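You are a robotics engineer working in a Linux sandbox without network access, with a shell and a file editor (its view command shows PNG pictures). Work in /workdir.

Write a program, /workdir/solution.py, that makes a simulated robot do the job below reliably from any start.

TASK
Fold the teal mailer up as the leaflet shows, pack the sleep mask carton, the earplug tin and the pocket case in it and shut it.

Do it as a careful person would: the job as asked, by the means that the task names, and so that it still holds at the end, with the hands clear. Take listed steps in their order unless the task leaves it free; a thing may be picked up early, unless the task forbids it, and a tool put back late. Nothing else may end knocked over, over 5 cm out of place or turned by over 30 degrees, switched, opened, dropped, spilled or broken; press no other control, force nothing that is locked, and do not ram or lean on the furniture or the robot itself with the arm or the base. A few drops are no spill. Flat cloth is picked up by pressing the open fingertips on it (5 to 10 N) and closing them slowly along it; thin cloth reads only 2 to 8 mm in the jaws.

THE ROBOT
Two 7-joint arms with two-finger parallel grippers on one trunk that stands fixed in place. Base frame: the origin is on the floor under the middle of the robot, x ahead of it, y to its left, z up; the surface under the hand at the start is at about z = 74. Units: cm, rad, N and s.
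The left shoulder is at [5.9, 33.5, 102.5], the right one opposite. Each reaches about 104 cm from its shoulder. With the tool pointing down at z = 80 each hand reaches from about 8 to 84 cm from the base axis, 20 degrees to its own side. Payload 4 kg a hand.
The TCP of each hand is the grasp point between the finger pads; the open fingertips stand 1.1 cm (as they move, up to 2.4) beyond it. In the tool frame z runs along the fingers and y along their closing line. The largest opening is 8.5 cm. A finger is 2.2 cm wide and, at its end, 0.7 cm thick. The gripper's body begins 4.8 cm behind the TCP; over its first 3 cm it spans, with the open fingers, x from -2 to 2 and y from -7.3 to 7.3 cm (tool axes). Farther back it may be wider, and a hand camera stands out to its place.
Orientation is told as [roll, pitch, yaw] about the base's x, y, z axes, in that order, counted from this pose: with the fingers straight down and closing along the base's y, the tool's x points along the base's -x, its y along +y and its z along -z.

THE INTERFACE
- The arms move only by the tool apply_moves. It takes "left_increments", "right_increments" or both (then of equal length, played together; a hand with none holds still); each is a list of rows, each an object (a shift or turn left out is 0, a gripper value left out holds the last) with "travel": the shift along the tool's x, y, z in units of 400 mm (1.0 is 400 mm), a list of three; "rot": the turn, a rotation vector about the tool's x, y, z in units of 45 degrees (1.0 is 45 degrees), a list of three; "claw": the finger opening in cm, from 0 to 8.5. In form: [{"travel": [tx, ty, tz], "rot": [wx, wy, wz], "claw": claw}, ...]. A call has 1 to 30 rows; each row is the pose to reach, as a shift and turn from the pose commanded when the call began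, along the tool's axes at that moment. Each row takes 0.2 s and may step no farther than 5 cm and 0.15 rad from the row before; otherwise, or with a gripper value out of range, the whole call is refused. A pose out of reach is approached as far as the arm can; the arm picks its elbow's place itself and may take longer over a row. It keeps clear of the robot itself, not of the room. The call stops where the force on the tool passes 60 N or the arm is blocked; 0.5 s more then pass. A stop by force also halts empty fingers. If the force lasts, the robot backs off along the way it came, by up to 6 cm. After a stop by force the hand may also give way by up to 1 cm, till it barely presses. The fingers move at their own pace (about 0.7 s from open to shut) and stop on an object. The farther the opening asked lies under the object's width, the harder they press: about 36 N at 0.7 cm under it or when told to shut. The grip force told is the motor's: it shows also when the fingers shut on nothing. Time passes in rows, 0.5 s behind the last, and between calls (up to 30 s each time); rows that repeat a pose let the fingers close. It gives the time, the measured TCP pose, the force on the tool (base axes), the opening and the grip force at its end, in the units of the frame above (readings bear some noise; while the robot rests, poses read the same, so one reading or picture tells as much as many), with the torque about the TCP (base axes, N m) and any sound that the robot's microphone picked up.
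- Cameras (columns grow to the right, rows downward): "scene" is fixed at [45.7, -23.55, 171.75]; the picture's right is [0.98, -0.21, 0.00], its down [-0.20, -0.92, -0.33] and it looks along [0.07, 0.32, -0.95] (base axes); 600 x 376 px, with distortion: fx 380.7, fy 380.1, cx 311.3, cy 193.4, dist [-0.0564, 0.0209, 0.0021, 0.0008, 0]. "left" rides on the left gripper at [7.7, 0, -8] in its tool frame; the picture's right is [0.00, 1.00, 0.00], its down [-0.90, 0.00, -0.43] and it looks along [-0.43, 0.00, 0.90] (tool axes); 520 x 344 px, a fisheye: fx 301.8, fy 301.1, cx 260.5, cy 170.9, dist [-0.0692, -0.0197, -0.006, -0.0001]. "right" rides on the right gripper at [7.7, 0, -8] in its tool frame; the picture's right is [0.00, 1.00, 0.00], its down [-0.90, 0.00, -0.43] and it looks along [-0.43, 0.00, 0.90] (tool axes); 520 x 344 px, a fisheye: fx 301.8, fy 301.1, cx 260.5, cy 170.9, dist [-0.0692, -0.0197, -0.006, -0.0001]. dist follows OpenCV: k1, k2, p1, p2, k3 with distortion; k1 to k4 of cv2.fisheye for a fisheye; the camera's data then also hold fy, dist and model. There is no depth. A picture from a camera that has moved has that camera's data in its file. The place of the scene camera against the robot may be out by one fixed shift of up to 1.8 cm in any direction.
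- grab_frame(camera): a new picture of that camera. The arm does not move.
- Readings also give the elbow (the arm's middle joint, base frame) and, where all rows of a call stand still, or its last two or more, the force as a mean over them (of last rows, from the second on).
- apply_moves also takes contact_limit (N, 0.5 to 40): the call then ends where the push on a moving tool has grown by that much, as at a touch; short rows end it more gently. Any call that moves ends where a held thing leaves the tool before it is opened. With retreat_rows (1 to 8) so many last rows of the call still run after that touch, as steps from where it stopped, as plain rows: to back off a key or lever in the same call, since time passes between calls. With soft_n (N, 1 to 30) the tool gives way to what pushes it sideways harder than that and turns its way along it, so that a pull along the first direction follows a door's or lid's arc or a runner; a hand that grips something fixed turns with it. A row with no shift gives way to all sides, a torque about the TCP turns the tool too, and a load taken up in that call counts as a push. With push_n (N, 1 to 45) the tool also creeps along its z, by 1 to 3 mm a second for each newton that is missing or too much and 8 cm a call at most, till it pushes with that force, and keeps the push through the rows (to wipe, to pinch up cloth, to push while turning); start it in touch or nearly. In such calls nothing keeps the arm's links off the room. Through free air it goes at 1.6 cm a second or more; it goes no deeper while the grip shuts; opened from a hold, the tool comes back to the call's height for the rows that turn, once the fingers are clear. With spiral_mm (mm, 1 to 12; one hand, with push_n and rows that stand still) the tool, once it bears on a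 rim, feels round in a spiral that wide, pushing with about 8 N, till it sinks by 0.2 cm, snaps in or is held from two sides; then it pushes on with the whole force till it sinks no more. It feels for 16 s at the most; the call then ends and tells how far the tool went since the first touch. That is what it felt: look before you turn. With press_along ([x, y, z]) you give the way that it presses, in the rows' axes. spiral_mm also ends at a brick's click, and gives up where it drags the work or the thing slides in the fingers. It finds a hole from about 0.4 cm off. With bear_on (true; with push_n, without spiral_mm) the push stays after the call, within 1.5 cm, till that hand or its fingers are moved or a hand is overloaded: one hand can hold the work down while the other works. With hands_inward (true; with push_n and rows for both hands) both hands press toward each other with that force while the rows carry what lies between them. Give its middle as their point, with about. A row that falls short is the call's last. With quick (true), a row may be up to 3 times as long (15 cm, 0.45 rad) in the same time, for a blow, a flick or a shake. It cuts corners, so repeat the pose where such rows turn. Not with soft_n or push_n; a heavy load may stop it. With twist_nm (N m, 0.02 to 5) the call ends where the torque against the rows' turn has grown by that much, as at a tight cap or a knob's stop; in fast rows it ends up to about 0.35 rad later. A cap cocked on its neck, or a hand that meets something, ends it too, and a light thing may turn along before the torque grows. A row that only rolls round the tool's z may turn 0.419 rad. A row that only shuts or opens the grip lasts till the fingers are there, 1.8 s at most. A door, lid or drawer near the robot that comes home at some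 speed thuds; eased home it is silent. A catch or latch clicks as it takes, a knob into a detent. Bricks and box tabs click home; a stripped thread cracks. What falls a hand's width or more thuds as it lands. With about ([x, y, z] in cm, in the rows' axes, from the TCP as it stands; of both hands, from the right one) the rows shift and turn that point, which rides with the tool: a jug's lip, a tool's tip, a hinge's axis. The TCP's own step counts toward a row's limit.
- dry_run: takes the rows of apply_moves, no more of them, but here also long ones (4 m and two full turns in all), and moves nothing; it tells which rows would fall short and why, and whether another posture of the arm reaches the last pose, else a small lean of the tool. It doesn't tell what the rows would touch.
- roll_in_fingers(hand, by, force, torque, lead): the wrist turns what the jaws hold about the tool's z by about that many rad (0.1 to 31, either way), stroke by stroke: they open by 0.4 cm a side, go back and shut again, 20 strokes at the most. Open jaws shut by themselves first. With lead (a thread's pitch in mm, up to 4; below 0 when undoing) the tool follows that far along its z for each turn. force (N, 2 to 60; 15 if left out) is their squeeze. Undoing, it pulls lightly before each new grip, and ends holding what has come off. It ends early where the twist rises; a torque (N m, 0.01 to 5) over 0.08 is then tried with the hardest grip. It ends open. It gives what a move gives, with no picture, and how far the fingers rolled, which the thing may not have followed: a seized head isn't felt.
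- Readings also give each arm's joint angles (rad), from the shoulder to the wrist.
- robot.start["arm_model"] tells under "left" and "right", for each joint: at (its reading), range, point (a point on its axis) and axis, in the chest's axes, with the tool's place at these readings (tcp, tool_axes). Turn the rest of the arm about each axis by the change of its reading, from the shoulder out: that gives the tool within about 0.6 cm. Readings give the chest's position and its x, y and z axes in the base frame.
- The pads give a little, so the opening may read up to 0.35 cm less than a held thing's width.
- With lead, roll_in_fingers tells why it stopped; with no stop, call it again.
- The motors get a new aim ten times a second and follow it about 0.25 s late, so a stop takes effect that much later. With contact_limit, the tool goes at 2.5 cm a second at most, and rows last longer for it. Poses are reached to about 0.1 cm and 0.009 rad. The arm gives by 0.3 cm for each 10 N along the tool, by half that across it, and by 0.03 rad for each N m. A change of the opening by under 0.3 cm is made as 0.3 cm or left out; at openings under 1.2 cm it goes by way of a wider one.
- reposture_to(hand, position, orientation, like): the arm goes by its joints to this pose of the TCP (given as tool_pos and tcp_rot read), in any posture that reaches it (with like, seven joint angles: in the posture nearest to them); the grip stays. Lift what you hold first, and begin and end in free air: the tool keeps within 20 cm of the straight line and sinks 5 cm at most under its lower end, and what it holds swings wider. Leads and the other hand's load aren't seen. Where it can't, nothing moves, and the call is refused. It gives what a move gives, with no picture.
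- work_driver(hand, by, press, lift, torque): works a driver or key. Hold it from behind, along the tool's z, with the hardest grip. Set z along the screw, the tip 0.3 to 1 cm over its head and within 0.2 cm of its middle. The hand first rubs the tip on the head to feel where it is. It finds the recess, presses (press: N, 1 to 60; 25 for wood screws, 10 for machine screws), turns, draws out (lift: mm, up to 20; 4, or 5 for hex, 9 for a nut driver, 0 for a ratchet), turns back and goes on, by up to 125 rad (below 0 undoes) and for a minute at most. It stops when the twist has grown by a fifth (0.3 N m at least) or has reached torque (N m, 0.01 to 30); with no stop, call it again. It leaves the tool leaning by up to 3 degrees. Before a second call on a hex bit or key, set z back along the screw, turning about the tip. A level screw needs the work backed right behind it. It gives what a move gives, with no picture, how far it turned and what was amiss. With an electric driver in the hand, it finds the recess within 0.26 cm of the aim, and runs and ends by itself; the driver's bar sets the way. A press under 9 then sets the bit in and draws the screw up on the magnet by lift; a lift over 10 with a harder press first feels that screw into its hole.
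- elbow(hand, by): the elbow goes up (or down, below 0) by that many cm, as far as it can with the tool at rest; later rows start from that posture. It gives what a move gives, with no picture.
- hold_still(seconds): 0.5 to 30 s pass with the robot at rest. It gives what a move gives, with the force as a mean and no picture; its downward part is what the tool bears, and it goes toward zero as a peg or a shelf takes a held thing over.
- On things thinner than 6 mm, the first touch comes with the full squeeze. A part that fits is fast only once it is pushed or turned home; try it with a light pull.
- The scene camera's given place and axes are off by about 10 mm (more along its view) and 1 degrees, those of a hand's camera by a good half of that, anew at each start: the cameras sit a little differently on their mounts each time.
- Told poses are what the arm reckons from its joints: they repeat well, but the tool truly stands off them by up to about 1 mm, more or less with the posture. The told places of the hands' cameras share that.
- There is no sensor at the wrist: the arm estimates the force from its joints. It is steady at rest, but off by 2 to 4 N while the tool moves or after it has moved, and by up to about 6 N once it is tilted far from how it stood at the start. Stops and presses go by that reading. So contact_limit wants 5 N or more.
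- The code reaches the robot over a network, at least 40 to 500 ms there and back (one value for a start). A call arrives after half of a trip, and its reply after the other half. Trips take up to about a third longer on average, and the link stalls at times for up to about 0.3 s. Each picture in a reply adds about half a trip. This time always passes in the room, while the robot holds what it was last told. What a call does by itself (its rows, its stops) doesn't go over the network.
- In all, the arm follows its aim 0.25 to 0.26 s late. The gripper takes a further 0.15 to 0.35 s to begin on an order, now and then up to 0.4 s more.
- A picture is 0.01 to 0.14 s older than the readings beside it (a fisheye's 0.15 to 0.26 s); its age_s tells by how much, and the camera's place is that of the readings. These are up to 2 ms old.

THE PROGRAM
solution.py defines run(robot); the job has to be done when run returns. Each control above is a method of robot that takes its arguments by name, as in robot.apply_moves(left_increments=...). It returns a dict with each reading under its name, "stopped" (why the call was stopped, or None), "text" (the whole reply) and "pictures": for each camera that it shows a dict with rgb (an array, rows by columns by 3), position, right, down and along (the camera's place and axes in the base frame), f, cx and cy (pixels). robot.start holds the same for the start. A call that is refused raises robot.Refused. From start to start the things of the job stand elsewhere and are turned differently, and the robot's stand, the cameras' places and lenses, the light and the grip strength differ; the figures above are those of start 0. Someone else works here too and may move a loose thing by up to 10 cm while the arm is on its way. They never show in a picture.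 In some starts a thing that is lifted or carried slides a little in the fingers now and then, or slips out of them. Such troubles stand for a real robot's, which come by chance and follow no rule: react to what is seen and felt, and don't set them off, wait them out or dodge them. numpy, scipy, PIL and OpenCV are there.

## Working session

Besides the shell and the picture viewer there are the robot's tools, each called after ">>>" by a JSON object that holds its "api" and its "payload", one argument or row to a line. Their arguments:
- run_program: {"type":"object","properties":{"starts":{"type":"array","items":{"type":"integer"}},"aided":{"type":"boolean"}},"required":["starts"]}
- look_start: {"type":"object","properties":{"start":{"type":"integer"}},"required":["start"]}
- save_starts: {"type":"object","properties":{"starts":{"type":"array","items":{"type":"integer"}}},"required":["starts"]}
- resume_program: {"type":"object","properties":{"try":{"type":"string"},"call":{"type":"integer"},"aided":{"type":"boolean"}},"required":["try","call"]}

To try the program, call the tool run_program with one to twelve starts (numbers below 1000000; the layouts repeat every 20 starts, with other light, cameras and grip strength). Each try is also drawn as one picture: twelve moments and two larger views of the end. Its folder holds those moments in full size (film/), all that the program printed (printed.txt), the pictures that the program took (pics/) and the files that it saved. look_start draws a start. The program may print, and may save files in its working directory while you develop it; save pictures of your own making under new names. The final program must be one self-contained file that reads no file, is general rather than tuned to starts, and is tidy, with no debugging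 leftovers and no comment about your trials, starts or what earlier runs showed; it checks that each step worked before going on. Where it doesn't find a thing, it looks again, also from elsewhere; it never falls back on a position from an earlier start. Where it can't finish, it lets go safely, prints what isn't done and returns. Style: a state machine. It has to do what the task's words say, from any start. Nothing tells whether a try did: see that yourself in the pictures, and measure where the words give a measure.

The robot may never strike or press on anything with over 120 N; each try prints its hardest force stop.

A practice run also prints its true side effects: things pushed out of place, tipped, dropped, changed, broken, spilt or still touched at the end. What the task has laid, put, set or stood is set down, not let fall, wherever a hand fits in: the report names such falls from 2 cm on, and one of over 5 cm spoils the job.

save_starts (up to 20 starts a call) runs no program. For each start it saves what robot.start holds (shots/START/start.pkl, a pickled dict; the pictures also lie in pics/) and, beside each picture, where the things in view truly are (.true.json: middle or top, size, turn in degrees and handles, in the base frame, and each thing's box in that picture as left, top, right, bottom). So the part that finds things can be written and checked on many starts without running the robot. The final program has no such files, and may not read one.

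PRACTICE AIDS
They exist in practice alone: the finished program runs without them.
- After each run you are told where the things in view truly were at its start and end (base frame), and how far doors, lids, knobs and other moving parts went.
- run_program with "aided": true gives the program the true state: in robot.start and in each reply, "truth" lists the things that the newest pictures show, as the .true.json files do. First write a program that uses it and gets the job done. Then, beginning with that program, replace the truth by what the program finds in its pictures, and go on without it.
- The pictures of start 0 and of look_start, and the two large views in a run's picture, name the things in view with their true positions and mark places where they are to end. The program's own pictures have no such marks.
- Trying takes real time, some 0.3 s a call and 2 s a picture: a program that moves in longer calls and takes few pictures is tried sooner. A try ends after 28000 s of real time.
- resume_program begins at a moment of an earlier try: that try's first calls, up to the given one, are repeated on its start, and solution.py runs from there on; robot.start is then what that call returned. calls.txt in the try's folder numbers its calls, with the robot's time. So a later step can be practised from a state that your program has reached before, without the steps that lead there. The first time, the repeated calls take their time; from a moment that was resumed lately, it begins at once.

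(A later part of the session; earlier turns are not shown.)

View /tmp/m.png

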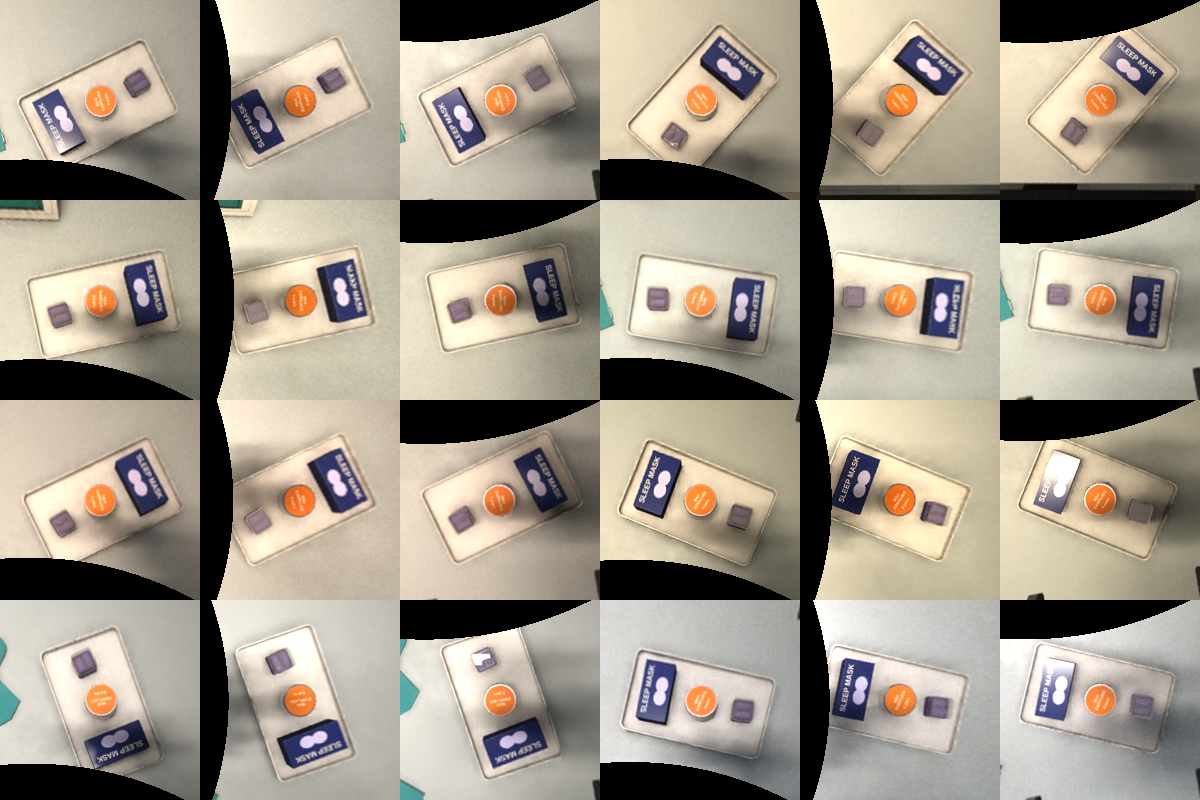

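```bash
cd /workdir; ls; ls src dev; wc -l src/*; cat src/a_head.py src/b_arms.py
```

```text
dev
pics
runs
shots
solution.py
src
start0
tmp
dev:
ed.py
exp.py
feas.py
geo.py
harness.py
kin.py
lg
lib0.py
lib1.py
mk
mock.py
mont.py
rect.py
survey.py
t1.py
t2.py
t3.py
t4.py
t_side.py
tray.py
vt.py
x_base.py

src:
a_head.py
b_arms.py
c_vision.py
d_things.py
e_moves.py
f_job.py
z_run.py
   80 src/a_head.py
  157 src/b_arms.py
  268 src/c_vision.py
   16 src/d_things.py
  134 src/e_moves.py
  405 src/f_job.py
    2 src/z_run.py
 1062 total
"""Fold the teal mailer, pack three things in it and shut it.

Lengths are in cm and angles in degrees. A side is +1 (left) or -1 (right) and also names that hand.
The mailer's frame has its origin on the table under the middle of the floor panel, u toward the lid,
v to the left and z up.
"""
import re
from collections import namedtuple

import cv2
import numpy as np
from scipy.spatial.transform import Rotation

LEFT, RIGHT = 1, -1
HAND = {LEFT: "left", RIGHT: "right"}
TABLE = 74.0
UP = np.array([0.0, 0.0, 1.0])
FINGERS_DOWN = np.diag([-1.0, 1.0, -1.0])
SHUT_TIP = (0.0, 0.0, 2.4)

Pose = namedtuple("Pose", "p R claw")


class Trouble(Exception):
    """A step did not work; the state machine looks again and repeats it."""


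# ---------------------------------------------------------------- geometry

def vec(*values):
    return np.array(values, float)


def unit(v):
    return np.asarray(v, float) / np.linalg.norm(v)


def cos_sin(angle):
    return np.cos(np.radians(angle)), np.sin(np.radians(angle))


def wrap(angle, period=360.0):
    return (angle + period / 2) % period - period / 2


def turn(axis, angle):
    """Rotation matrix about an axis, which is a vector or one of 'x', 'y', 'z'."""
    if isinstance(axis, str):
        axis = np.eye(3)["xyz".index(axis)]
    return cv2.Rodrigues(np.radians(angle) * np.asarray(axis, float))[0]


def tool(twist, ahead=0.0, left=0.0):
    """Fingers down, twisted about the vertical, the wrist leaning ahead and to the left."""
    return cv2.Rodrigues(np.radians(vec(-left, ahead, 0)))[0] @ turn("z", twist) @ FINGERS_DOWN


def tip_length(opening):
    """How far the fingertips stand beyond the TCP at an opening."""
    return np.sqrt(5.75 ** 2 - (opening / 2 - 0.57) ** 2) - 3.32


class Frame:
    """An upright frame on the table."""

    def __init__(self, x=0.0, y=0.0, yaw=0.0):
        self.origin, self.yaw, self.axes = vec(x, y, TABLE), yaw, turn("z", yaw)

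    def world(self, points):
        return self.origin + np.asarray(points, float) @ self.axes.T

    def local(self, points):
        return (np.asarray(points, float) - self.origin) @ self.axes

    def pose(self, point, R, claw=None, at=SHUT_TIP):
        """The pose that brings the tool's point `at` to a point of this frame."""
        R = self.axes @ R
        return Pose(self.world(point) - R @ np.asarray(at, float), R, claw)


# ---------------------------------------------------------------- arms

def lean_and_twist(side, R):
    """An orientation as lean (a rotation vector) and twist, counted so that the wrist can follow."""
    back = -R[:, 2]
    axis = np.cross(UP, back)
    size = np.linalg.norm(axis)
    lean = axis / size * np.arctan2(size, back[2]) if size > 1e-9 else np.zeros(3)
    flat = cv2.Rodrigues(-lean)[0] @ R @ FINGERS_DOWN
    twist = side * np.degrees(np.arctan2(flat[1, 0], flat[0, 0]))
    return np.r_[lean, np.radians(side * ((twist + 62) % 360 - 62))]


def shoulder(side):
    return vec(5.9, 33.5 * side, 102.5)


def arm_span(side, pose):
    """From the shoulder to the wrist; the arm bends and stretches between about 25 and 72 cm."""
    return pose.p - 31 * pose.R[:, 2] - shoulder(side)


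def within_reach(side, place, make):
    """make(ahead, left) with the least lean toward or away from the shoulder that leaves the arm some slack."""
    toward = unit((shoulder(side) - place)[:2])
    poses = [make(*(lean * toward)) for lean in sorted(range(-24, 50, 3), key=abs)]
    return min(poses, key=lambda pose: max(20.0, abs(np.linalg.norm(arm_span(side, pose)) - 48)))


def roomy_lean(make):
    """A sideways lean for the left hand's pose make(lean) at which that arm is not cramped."""
    return max((20, 10, 30, 0, 35, -10, -20), key=lambda lean: min(27.0, np.linalg.norm(arm_span(LEFT, make(lean)))))


class Arms:
    """Moves both hands through lists of poses."""

    HOME = {LEFT: Pose(vec(41, 50, 102), tool(90), None), RIGHT: Pose(vec(43, -38, 102), tool(-90), None)}
    ELBOW_OUT, ELBOW_IN = [-0.55, 0.3, -0.3, 1.7, 0.1, 1.2, 1.9], [-0.35, 0.25, 0.1, 1.7, 0.0, 1.2, 2.0]

    def __init__(self, robot):
        self.robot, self.reply, self.clicks = robot, robot.start, 0
        self.base = {side: self.measured(side) for side in HAND}
        self.goal = dict(self.base)

    def measured(self, side):
        R = Rotation.from_euler("xyz", self.reply[HAND[side] + "_tcp_rot"]).as_matrix() @ FINGERS_DOWN
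        return Pose(np.array(self.reply[HAND[side] + "_tool_pos"], float), R, None)

    def point(self, side, at=SHUT_TIP):
        pose = self.measured(side)
        return pose.p + pose.R @ np.asarray(at, float)

    def opening(self, side):
        return self.reply[HAND[side] + "_opening"]

    def force(self, side):
        return np.array(self.reply[HAND[side] + "_force"], float)

    def listen(self, reply):
        self.clicks += sum(line.count("click") for line in reply["text"].splitlines() if "heard" in line)
        return reply

    def note(self, reply):
        self.reply = self.listen(reply)

    def path(self, side, keys, step, pace):
        p, R = self.base[side][:2]
        rows = []
        for key in keys:
            a, b = lean_and_twist(side, R), lean_and_twist(side, key.R)
            count = max(1, int(np.ceil(max(np.linalg.norm(key.p - p) / step, np.linalg.norm(b - a) / pace) - 1e-6)))
            for part in np.arange(1, count + 1) / count:
                mid = a + (b - a) * part
                Q = cv2.Rodrigues(mid[:3])[0] @ turn("z", np.degrees(mid[3])) @ FINGERS_DOWN
                rows.append(Pose(p + (key.p - p) * part, Q, key.claw))
            p, R = key[:2]
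        return rows

    def increments(self, side, rows):
        p, R = self.base[side][:2]
        return [dict(travel=(R.T @ (row.p - p) / 40).tolist(),
                     rot=(Rotation.from_matrix(R.T @ row.R).as_rotvec() / (np.pi / 4)).tolist(),
                     **({} if row.claw is None else {"claw": float(np.clip(row.claw, 0, 8.5))})) for row in rows]

    def play(self, keys, step=4.0, pace=0.12, carrying=False, **options):
        """Take each hand in `keys` through its poses. Returns why it stopped early, or None.

        A grip that is loosened on purpose also ends a call; unless something is carried, the rest is played then.
        """
        paths = {side: self.path(side, poses, step, pace) for side, poses in keys.items()}
        self.goal.update({side: Pose(*path[-1][:2], None) for side, path in paths.items()})
        done, length = 0, max(map(len, paths.values()))
        while done < length:
            for side in HAND:
                if side not in paths and self.base[side].p is not self.goal[side].p:
                    paths[side] = [self.goal[side]]
            count = min(30, length - done)
            rows = {side: [path[min(i, len(path) - 1)] for i in range(done, done + count)]
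                    for side, path in paths.items()}
            self.note(self.robot.apply_moves(
                **{HAND[side] + "_increments": self.increments(side, rows[side]) for side in rows}, **options))
            why = self.reply["stopped"]
            if not why and "approached as far as" in self.reply["text"]:
                why = "out of reach"
            if not why:
                self.base.update({side: rows[side][-1] for side in rows})
                done += count
                continue
            self.base = {side: self.measured(side) for side in HAND}
            if "left the tool" in why and not carrying:
                row = re.search(r"in row (\d+)", self.reply["text"])
                done += int(row.group(1)) - 1 if row else 0
                for side in paths:
                    rest = paths[side][min(done, len(paths[side]) - 1):]
                    paths[side] = self.path(side, rest, step, pace)
                done, length = 0, max(map(len, paths.values()))
                continue
            self.goal.update({side: self.base[side] for side in keys})
            if carrying or "contact_limit" in options:
                return why
            raise Trouble(why)
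        return None

    def move(self, side, *keys, **options):
        return self.play({side: keys}, **options)

    def wait(self, seconds):
        self.note(self.robot.hold_still(seconds=seconds))

    def shift(self, side, by, claw=None):
        """The hand's present goal, shifted."""
        return Pose(self.goal[side].p + by, self.goal[side].R, claw)

    def grip(self, side, claw):
        self.move(side, self.shift(side, 0, claw))
        return self.opening(side)

    def way_home(self, side):
        """Straight up to a safe height, then over to the hand's resting place."""
        above = self.shift(side, UP * max(0.0, TABLE + 27 - self.goal[side].p[2]))
        span = arm_span(side, above)
        return [above._replace(p=above.p - unit(span) * max(0.0, np.linalg.norm(span) - 69)), self.HOME[side]]

    def rest(self, *sides):
        self.play({side: self.way_home(side) for side in sides})

    def settle_posture(self, side, like=ELBOW_OUT):
        """Bring the arm to its resting place in a known posture."""
        self.rest(side)
        home = self.HOME[side]
        angles = Rotation.from_matrix(home.R @ FINGERS_DOWN).as_euler("xyz")
        self.note(self.robot.reposture_to(hand=HAND[side], position=home.p.tolist(),
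                                          orientation=angles.tolist(), like=like))
        self.base[side] = self.goal[side] = self.measured(side)
```

```bash
cd /workdir; cat src/c_vision.py src/d_things.py src/e_moves.py
```

```text
# ---------------------------------------------------------------- pictures

class Picture:
    """A hand camera's picture, with the camera's place corrected by its mounting error."""

    def __init__(self, side, data, error):
        self.side, self.rgb = side, np.asarray(data["rgb"], np.float32)
        self.told = np.array(data["position"], float), np.array([data[k] for k in ("right", "down", "along")]).T
        self.focal, self.centre = vec(data["f"], data.get("fy", data["f"])), vec(data["cx"], data["cy"])
        self.dist = np.array(data["dist"], float)[:4]
        self.mount(error)
        red, green, blue = cv2.GaussianBlur(self.rgb, (0, 0), 0.8).transpose(2, 0, 1)
        self.light, self.greener = (red + green + blue) / 3, green - red
        self.white = np.percentile(self.light, 90)
        hue = (np.minimum(green, 1.25 * blue) - red) / (green + red + 0.06 * self.white)
        self.teal = np.clip((hue - 0.1) / 0.14, 0, 1) * np.clip((1.5 * green - blue) / (0.2 * green + 1), 0, 1)

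    def mount(self, error):
        position, axes = self.told
        self.position, self.axes = position + axes @ error[:3], axes @ cv2.Rodrigues(np.radians(error[3:]))[0]

    def project(self, points):
        c = (np.asarray(points, float) - self.position) @ self.axes
        radius = np.hypot(c[..., 0], c[..., 1]) + 1e-9
        angle = np.minimum(np.arctan2(radius, c[..., 2]), 1.3)
        bent = angle * np.polyval(np.r_[self.dist[::-1], 1], angle ** 2)
        return c[..., :2] * (bent / radius)[..., None] * self.focal + self.centre

    def sees(self, pixels, margin=3):
        height, width = self.light.shape
        inside = np.all((pixels > margin) & (pixels < vec(width - 1, height - 1) - margin), axis=-1)
        return inside & (np.linalg.norm((pixels - self.centre) / self.focal, axis=-1) < 0.88)

    @staticmethod
    def sample(image, pixels):
        pixels = np.ascontiguousarray(pixels, np.float32)
        return cv2.remap(image, pixels[..., 0], pixels[..., 1], cv2.INTER_LINEAR, borderMode=cv2.BORDER_REPLICATE)

    def from_above(self, image, grid):
        """An image laid on a grid of points in the room, and where the picture covers that grid."""
        pixels = self.project(grid)
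        return self.sample(image, pixels), self.sees(pixels)


def level_grid(xs, ys, z):
    x, y = np.meshgrid(xs, ys, indexing="ij")
    return np.stack([x, y, np.full(x.shape, z)], axis=-1)


# ---------------------------------------------------------------- the mailer's shape

CARD = 0.27
HALF_U, HALF_V = 5.65, 8.83          # the floor panel, from its middle to its creases
WALL, EAR_V, LID, LID_V = 6.3, 8.5, 10.95, 7.7
RIM = WALL + CARD / 2                # height of the lid's crease

Panel = namedtuple("Panel", "parent hinge outward outline")


def cut_pattern():
    """The flat blank: each panel with its parent, a point of its crease, its direction and its convex outline."""
    def across(*half):
        return list(half) + [(u, -v) for u, v in reversed(half)]

    panels = {
        "floor": Panel(None, (0, 0), (1, 0), across((-HALF_U, HALF_V), (HALF_U, HALF_V))),
        "front": Panel("floor", (-HALF_U, 0), (-1, 0), across((-HALF_U, EAR_V), (-11.9, EAR_V))),
        "back": Panel("floor", (HALF_U, 0), (1, 0), across((HALF_U, EAR_V), (11.95, EAR_V))),
        "lid": Panel("back", (11.95, 0), (1, 0), across((11.95, LID_V), (22.9, LID_V))),
        "tuck": Panel("lid", (22.9, 0), (1, 0), across((22.9, 7.2), (26.5, 7.2), (27.9, 6.6), (28.5, 5.2))),
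    }
    for side in HAND:
        def add(name, parent, hinge, outline):
            panels[name, side] = Panel(parent, (0, hinge * side), (0, side), [(u, v * side) for u, v in outline])

        for name, end in (("front", -1), ("back", 1)):
            add(name + " ear", name, EAR_V,
                [(u * end, v) for u, v in ((5.9, EAR_V), (5.9, 13.65), (10.1, 13.65), (11.6, 11.0), (11.6, EAR_V))])
        add("outer", "floor", HALF_V, [(-5.65, HALF_V), (-5.65, 15.13), (5.65, 15.13), (5.65, HALF_V)])
        add("strip", ("outer", side), 15.13, [(-5.2, 15.13), (-5.2, 15.83), (5.2, 15.83), (5.2, 15.13)])
        add("inner", ("strip", side), 15.83, [(-5.2, 15.83), (-5.1, 22.0), (5.1, 22.0), (5.2, 15.83)])
        add("wing", "lid", LID_V, [(12.3, LID_V), (13.1, 9.9), (14.8, 11.85), (16.8, 12.95), (20.3, 12.95), (22.1, LID_V)])
    return {name: Panel(p.parent, vec(*p.hinge, 0), vec(*p.outward, 0), np.c_[p.outline, np.zeros(len(p.outline))])
            for name, p in panels.items()}


PANELS = cut_pattern()
POSE_KEYS = ("x", "y", "yaw")


def outline_samples(name, spacing):
    """Points along a panel's outline, the outward direction at each, and whether the card is cut there."""
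    corners = PANELS[name].outline
    creases = [p for key, p in PANELS.items() if p.parent == name or (key == name and p.parent)]
    points, normals = [], []
    for a, b in zip(corners, np.roll(corners, -1, axis=0)):
        count = max(1, int(round(np.linalg.norm(b - a) / spacing)))
        normal = unit(np.cross(b - a, UP))
        points += [a + (b - a) * (i + 0.5) / count for i in range(count)]
        normals += [normal * np.sign(normal @ (a - corners.mean(axis=0)))] * count
    points = np.array(points)
    cut = np.all([abs((points - p.hinge) @ p.outward) > 0.01 for p in creases], axis=0)
    return points, np.array(normals), cut


SAMPLES = {name: outline_samples(name, 0.7) for name in PANELS}
CONTOURS = {name: np.array([a + (b - a) * t for a, b in zip(p.outline, np.roll(p.outline, -1, axis=0))
                            for t in np.arange(0, 1, 1 / np.ceil(np.linalg.norm(b - a) / 5))])
            for name, p in PANELS.items()}


def place_panels(state):
    """For a state (x, y, yaw and the angle of each crease), each panel's rotation and shift from the flat blank."""
    placed = {"floor": (turn("z", state["yaw"]), vec(state["x"], state["y"], TABLE + CARD / 2))}
    for name, panel in PANELS.items():
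        if panel.parent:
            R, t = placed[panel.parent]
            if state[name]:
                fold = turn((panel.outward[1], -panel.outward[0], 0), state[name])
                R, t = R @ fold, t + R @ (panel.hinge - fold @ panel.hinge)
            placed[name] = R, t
    return placed


def silhouette(picture, placed, scale=0.5):
    mask = np.zeros([int(n * scale) for n in picture.light.shape], np.uint8)
    contours = [CONTOURS[name] @ R.T + t for name, (R, t) in placed.items()]
    pixels = np.round(((picture.project(np.vstack(contours)) + 0.5) * scale - 0.5) * 8).astype(np.int32)
    for polygon in np.split(pixels, np.cumsum([len(c) for c in contours])[:-1]):
        cv2.fillPoly(mask, [polygon], 1, shift=3)
    return mask


def hidden(points, eye, placed):
    """Which points some panel hides from the eye."""
    covered = np.zeros(len(points), bool)
    for name, (R, t) in placed.items():
        p, e = (points - t) @ R, (eye - t) @ R
        crosses = (p[:, 2] * e[2] < 0) & (abs(p[:, 2]) > 0.05)
        hits = p[crosses] + (e - p[crosses]) * (p[crosses, 2] / (p[crosses, 2] - e[2]))[:, None]
        corners = PANELS[name].outline
        edges, to_hits = np.roll(corners, -1, axis=0) - corners, hits[:, None] - corners
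        turns = edges[:, 0] * to_hits[..., 1] - edges[:, 1] * to_hits[..., 0]
        covered[crosses] |= np.all(turns > 0, axis=1) | np.all(turns < 0, axis=1)
    return covered


# ---------------------------------------------------------------- fitting the shape to pictures

def evidence(picture):
    """Per pixel, at half size: positive on teal, negative on bright ground, nearly neutral on the dark fingers."""
    bright = np.clip((picture.light / picture.white - 0.25) / 0.2, 0.12, 1)
    return cv2.resize(picture.teal - (1 - picture.teal) * bright, None, fx=0.5, fy=0.5, interpolation=cv2.INTER_AREA)


def fit_outline(pictures, state, spans):
    """Search each key of `spans` within that distance of its value, so that the silhouette covers just the teal."""
    maps, start, state = [evidence(p) for p in pictures], state, dict(state)

    def score(trial):
        placed = place_panels(trial)
        cover = sum(cv2.sumElems(m * silhouette(p, placed))[0] for p, m in zip(pictures, maps))
        return cover - 25 * sum(((trial[k] - start[k]) / spans[k]) ** 2 for k in spans)

    best = score(state)
    for width in (1.0, 0.5, 0.25, 0.1):
        for key, span in spans.items():
            for value in state[key] + span * width * np.delete(np.linspace(-1, 1, 9), 4):
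                trial = {**state, key: value}
                if abs(value - start[key]) <= 1.3 * span and (gain := score(trial)) > best:
                    state, best = trial, gain
    return state, best


def match_edges(picture, placed, reach):
    """Where the teal ends near each visible edge: (panel, points on it, pixels, normals, weights) for each panel."""
    mask = silhouette(picture, placed, 1.0)
    steps = np.arange(-reach - 2, reach + 2.5, 0.5)
    matches = []
    for name, (R, t) in placed.items():
        points, normals, cut = SAMPLES[name]
        face = points + UP * CARD / 2 * np.sign(((picture.position - t) @ R)[2])
        world, outward = face @ R.T + t, normals @ R.T
        pixels = picture.project(world)
        along = picture.project(world + 0.1 * np.cross(R[:, 2], outward)) - pixels
        across = along[:, ::-1] * vec(1, -1) / (np.linalg.norm(along, axis=1, keepdims=True) + 1e-9)
        inward = np.sum((picture.project(world - outward) - pixels) * across, axis=1)
        across *= -np.sign(inward)[:, None]
        cut_face = np.sum((picture.project((2 * points - face) @ R.T + t) - pixels) * across, axis=1)
        free = picture.sample(mask, (pixels + 3 * across)[None])[0] == 0
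        use = picture.sees(pixels) & (abs(inward) > 1.5) & (free | (cut & (cut_face > 1.5)))
        use &= ~hidden(world, picture.position, placed)
        if not use.any():
            continue
        lines = pixels[use, None] + across[use, None] * steps[:, None]
        teal, greener = picture.sample(picture.teal, lines), picture.sample(picture.greener, lines)
        drop = (teal[:, :-8] + teal[:, 1:-7] + teal[:, 2:-6] - teal[:, 6:-2] - teal[:, 7:-1] - teal[:, 8:]) / 3
        liked = drop * (1 - 0.4 * (steps[4:-4] / reach) ** 2)
        near = abs(steps[4:-4] - steps[4:-4][liked.argmax(axis=1), None]) <= 2
        weight = np.maximum(greener[:, 3:-5] - greener[:, 5:-3], 0) ** 3 * near + 1e-9 * near
        offset = np.sum(weight * steps[4:-4], axis=1) / weight.sum(axis=1)
        found = np.max(drop * near, axis=1) > 0.4
        matches.append((name, face[use], pixels[use] + across[use] * offset[:, None], across[use], found))
    return matches


def fit_edges(pictures, state, spans, errors=None, reaches=(10, 7, 5, 3, 3)):
    """Refine the keys of `spans` on the card's edges; with `errors`, also the cameras' mounting errors.

    Returns the state and, for each panel, the share of its expected edge points that were found in place.
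    """
    keys = list(spans)
    cameras = list(errors or ())
    values = np.r_[[state[k] for k in keys], [e for side in cameras for e in errors[side]]]
    start, sigma = values.copy(), np.r_[[spans[k] for k in keys], ([0.5] * 3 + [0.6] * 3) * len(cameras)]

    def apply(v):
        for picture in pictures if cameras else ():
            picture.mount(v[len(keys):].reshape(-1, 6)[cameras.index(picture.side)])
        return place_panels({**state, **dict(zip(keys, v))})

    def misses(v):
        placed = apply(v)
        return np.concatenate([np.zeros(0)] + [
            np.sum((picture.project(face @ placed[name][0].T + placed[name][1]) - pixels) * across, axis=1)
            for picture, (name, face, pixels, across, _) in matches])

    for reach in reaches:
        placed = apply(values)
        matches = [(picture, match) for picture in pictures for match in match_edges(picture, placed, reach)]
        found = np.concatenate([np.zeros(0, bool)] + [match[4] for _, match in matches])
        miss = misses(values)
        jacobian = np.array([(misses(values + 0.02 * d) - miss) / 0.02 for d in np.eye(len(values))]).T
        change = np.zeros(len(values))
        for _ in range(6):
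            weight = 0.25 * found / (1 + ((miss + jacobian @ change) / (0.3 * reach)) ** 2) ** 2
            change = -np.linalg.solve((jacobian.T * weight) @ jacobian + np.diag(sigma ** -2.0),
                                      (jacobian.T * weight) @ miss + (values - start) / sigma ** 2)
        values = values + change
    good = found & (abs(misses(values)) < 2)
    names = [match[0] for _, match in matches for _ in match[4]]
    support = {name: good[[n == name for n in names]] for name in PANELS}
    for i, side in enumerate(cameras):
        errors[side] = values[len(keys):].reshape(-1, 6)[i]
    return {**state, **dict(zip(keys, values))}, support


def flat_blank(x=0.0, y=0.0, yaw=0.0):
    return {"x": x, "y": y, "yaw": yaw, **{name: 0.0 for name in PANELS if name != "floor"}}


def find_mailer(pictures, state):
    """Search the whole table for a mailer folded as in `state`. Returns a rough state, or None."""
    grid = level_grid(np.arange(10, 90, 0.5), np.arange(-45, 80, 0.5), TABLE + CARD)
    teal = np.max([np.multiply(*p.from_above(p.teal, grid)) for p in pictures], axis=0) > 0.5
    count, labels, stats, _ = cv2.connectedComponentsWithStats(teal.astype(np.uint8))
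    if count < 2 or stats[1:, cv2.CC_STAT_AREA].max() < 400:
        return None
    middle = grid[labels == 1 + stats[1:, cv2.CC_STAT_AREA].argmax()].mean(axis=0)
    trials = []
    for yaw in range(-180, 180, 30):
        placed = place_panels({**state, "x": 0.0, "y": 0.0, "yaw": yaw})
        offset = np.vstack([SAMPLES[name][0] @ R.T + t for name, (R, t) in placed.items()]).mean(axis=0)
        trial = {**state, "x": middle[0] - offset[0], "y": middle[1] - offset[1], "yaw": yaw}
        trials.append(fit_outline(pictures, trial, {"yaw": 18, "x": 5, "y": 5}))
    return fit_outline(pictures, max(trials, key=lambda trial: trial[1])[0], {"yaw": 8, "x": 3, "y": 3})[0]


# ---------------------------------------------------------------- the table and the three things

def find_table_edge(pictures):
    """The x at which the dark floor gives way to the bright table top, or None."""
    xs = np.arange(6, 50, 0.25)
    grid = level_grid(xs, np.arange(-25, 50, 1.0), TABLE)
    votes = np.zeros(len(xs) - 4)
    for picture in pictures:
        light, seen = picture.from_above(picture.light, grid)
        plain = seen & (picture.from_above(picture.teal, grid)[0] < 0.3)
        step = (light[4:] > 1.4 * light[:-4]) & (light[4:] > 0.45 * picture.white)
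        votes += np.sum(step & plain[4:] & plain[:-4], axis=1)
    votes = np.convolve(votes, [1, 2, 3, 2, 1], "same") / 9
    return xs[votes.argmax() + 2] if votes.max() > 40 else None


# ---------------------------------------------------------------- hand poses in the mailer's frame

def hinged(angle, along, under=0.0):
    """(outward, up) from a crease to a point `along` a panel raised by `angle` and `under` its outer face."""
    c, s = cos_sin(angle)
    return along * c + under * s, along * s - under * c


def sweep(start, end, step=8.0):
    """Evenly spaced values or tuples from start to end."""
    return np.linspace(start, end, 1 + max(1, int(np.ceil(np.max(np.abs(np.subtract(end, start))) / step))))


def open_tips(opening, x=0.0, y=0.0):
    return x, y, tip_length(max(opening, 1.0))


def view(side, target, twist, distance, ahead=0.0, left=0.0):
    """The hand's camera looks at a point of the room from that distance."""
    def make(more_ahead, more_left):
        R = tool(twist, ahead + more_ahead, left + more_left)
        return Pose(target - R @ (distance * unit((-0.23, 0, 1)) + vec(7.7, 0, -8)), R, 8.5)

    return within_reach(side, target, make)


def on_front_edge(frame, first, second, lean=0.0):
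    """The two open fingertips in front of the front wall's crease, each at its (outward, up)."""
    a, b = vec(-HALF_U - first[0], -4.6, first[1]), vec(-HALF_U - second[0], 4.6, second[1])
    y, x = unit(b - a), -vec(cos_sin(lean)[0], 0, cos_sin(lean)[1])
    x = unit(x - y * (x @ y))
    return frame.pose((a + b) / 2, np.c_[x, y, np.cross(x, y)], 8.5, open_tips(8.5, -1.1))


def on_front_wall(frame, side, angle=90.0, along=3.0, claw=None, forward=0.0):
    """The jaws astride the front wall, which stands at that angle."""
    def pose(lean, angle=90.0, along=3.0, forward=0.0):
        (out, up), (twist, v) = hinged(angle, along), (270, 3.3) if side == LEFT else (-90, -2.5)
        return frame.pose((-HALF_U - out - forward, v, CARD / 2 + up), turn("y", angle - 90) @ tool(twist, 0, lean), claw)

    return pose(roomy_lean(pose) if side == LEFT else -38, angle, along, forward)


def behind_back_wall(frame, angle, v=-5.0):
    """The shut right hand, from the right, on the outer face of the lid and, past upright, of the back wall."""
    out, up = hinged(angle, np.interp(angle, (95, 125), (9.0, 5.8)), np.interp(angle, (95, 157), (1.2, 0.9)))
    R = tool(np.interp(angle, (39, 85), (-68, 0)), np.interp(angle, (42, 85, 125, 157), (0, 20, 20, 5)),
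             -np.interp(angle, (60, 95, 135), (80, 68, 35)))
    return frame.pose((HALF_U + out, v, CARD / 2 + up), R, 0)


def behind_flap(frame, side, end, crease, along, angle, lean, swing, gap=0.0):
    """The shut hand, from its side, on the outer face of an ear or wing whose upright crease is at (u, v, z)."""
    c, s = cos_sin(angle)
    out, inward = hinged(angle, along, CARD / 2 + 0.6 * abs(c) + 0.45 * abs(s) + gap)
    R = turn("z", side * np.interp(angle, (70, 150), (0, swing))) @ tool(110 if side == LEFT else -90, 0, lean * side)
    return frame.pose((end * (crease[0] - inward), side * (crease[1] + out), crease[2]), R, 0)


def under_side_flap(frame, side, angle):
    """The inner finger's back carries the free edge of a side flap, which is raised by that angle.

    The left hand is rolled while it leans, or its elbow would swing out to the room's wall.
    """
    lean, opening = np.interp(angle, (24, 62), (52, 0)), np.interp(angle, (45, 70), (0, 5))
    twist = np.interp(angle, (24, 42, 60), (60, 30, 0)) if side == LEFT else 0.0
    (out, up), (c, s) = hinged(angle, 13.17, CARD / 2), cos_sin(twist)
    back = (opening / 2 + 0.9) * c + 1.1 * s
    return frame.pose((0, side * (HALF_V + out), CARD / 2 + up), tool(twist, 0, lean * side), opening,
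                      (back * s, -side * back * c, tip_length(max(opening, 1.0)) - 2.3))


def rolling(frame, side, v, z):
    """The tip of the inner finger at (v, z), the jaws 5 cm open."""
    return frame.pose((0, side * v, z), tool(0), 5, open_tips(5, 0, -side * 2.85))


def astride_roll(frame, side, opening, z, roll=0.0):
    """The jaws astride a side wall, the outer finger on its outer face."""
    return frame.pose((0, side * (HALF_V + CARD / 2 - max(opening, 0.9) / 2), z), tool(0, 0, side * roll), opening,
                      open_tips(opening))


def on_back_ear(frame, side, back, above=0.0, claw=None):
    """The jaws astride a folded back ear, the back wall standing at that angle."""
    swing = turn("y", 90 - back)
    R = swing @ tool(0, -20)
    return frame.pose(vec(HALF_U, side * 8.65, CARD / 2) + swing @ vec(-2.9, 0, 3.0) - above * R[:, 2], R, claw)


def on_lid_edge(frame, side, back, claw):
    """The jaws astride the upright lid, near its top corner on that side."""
    R = tool(90 * side, 0, 25 * side)
    return frame.pose(vec(HALF_U, side * 5.3, 16.1) - back * R[:, 2], R, claw)


def lid_and_tuck(lid, tuck):
    """In (u, z): the tuck's crease, and the directions and outer normals of the lid and the tuck."""
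    def direction(angle):
        c, s = cos_sin(angle)
        return vec(-s, c), vec(c, s)

    return vec(HALF_U, RIM) + LID * direction(lid)[0], direction(lid), direction(lid + tuck)


def on_tuck(frame, lid, tuck, v=-5.2, claw=None):
    """The level right hand pinches the tuck from the right."""
    crease, _, (along, _) = lid_and_tuck(lid, tuck)
    (u, z), x = crease + 4.3 * along, -vec(along[0], 0, along[1])
    return frame.pose((u, v, z), np.c_[x, np.cross((0, 1, 0), x), (0, 1, 0)], claw)


def spanning(frame, first, second):
    """The right hand's fingertips at two points (u, z), from the first toward the second."""
    opening, way = min(8.5, np.linalg.norm(second - first)), unit(second - first)
    u, z = first + way * opening / 2
    R = turn("y", -np.degrees(np.arctan2(way[1], way[0]))) @ tool(-90, 0, -20)
    return frame.pose((u, 2.5, z), R, opening, open_tips(opening, -1.1))


def cage(frame, lid, tuck, along, tuck_gap=0.0, lid_gap=0.0):
    """One fingertip on the outer face of the tuck, the other on that of the lid."""
    crease, (lid_way, lid_out), (tuck_way, tuck_out) = lid_and_tuck(lid, tuck)
    return spanning(frame, crease + along * tuck_way + (CARD / 2 + tuck_gap) * tuck_out,
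                    crease - 3.3 * lid_way + (CARD / 2 + lid_gap) * lid_out)


def on_lid(frame, lid, height=0.0):
    """The rear fingertip on the lid, the other out in front of the box."""
    crease, (way, out), _ = lid_and_tuck(lid, 0)
    point = crease - 3.3 * way + CARD / 2 * out + (0, height)
    return spanning(frame, point + (-6, 0.3), point)
```

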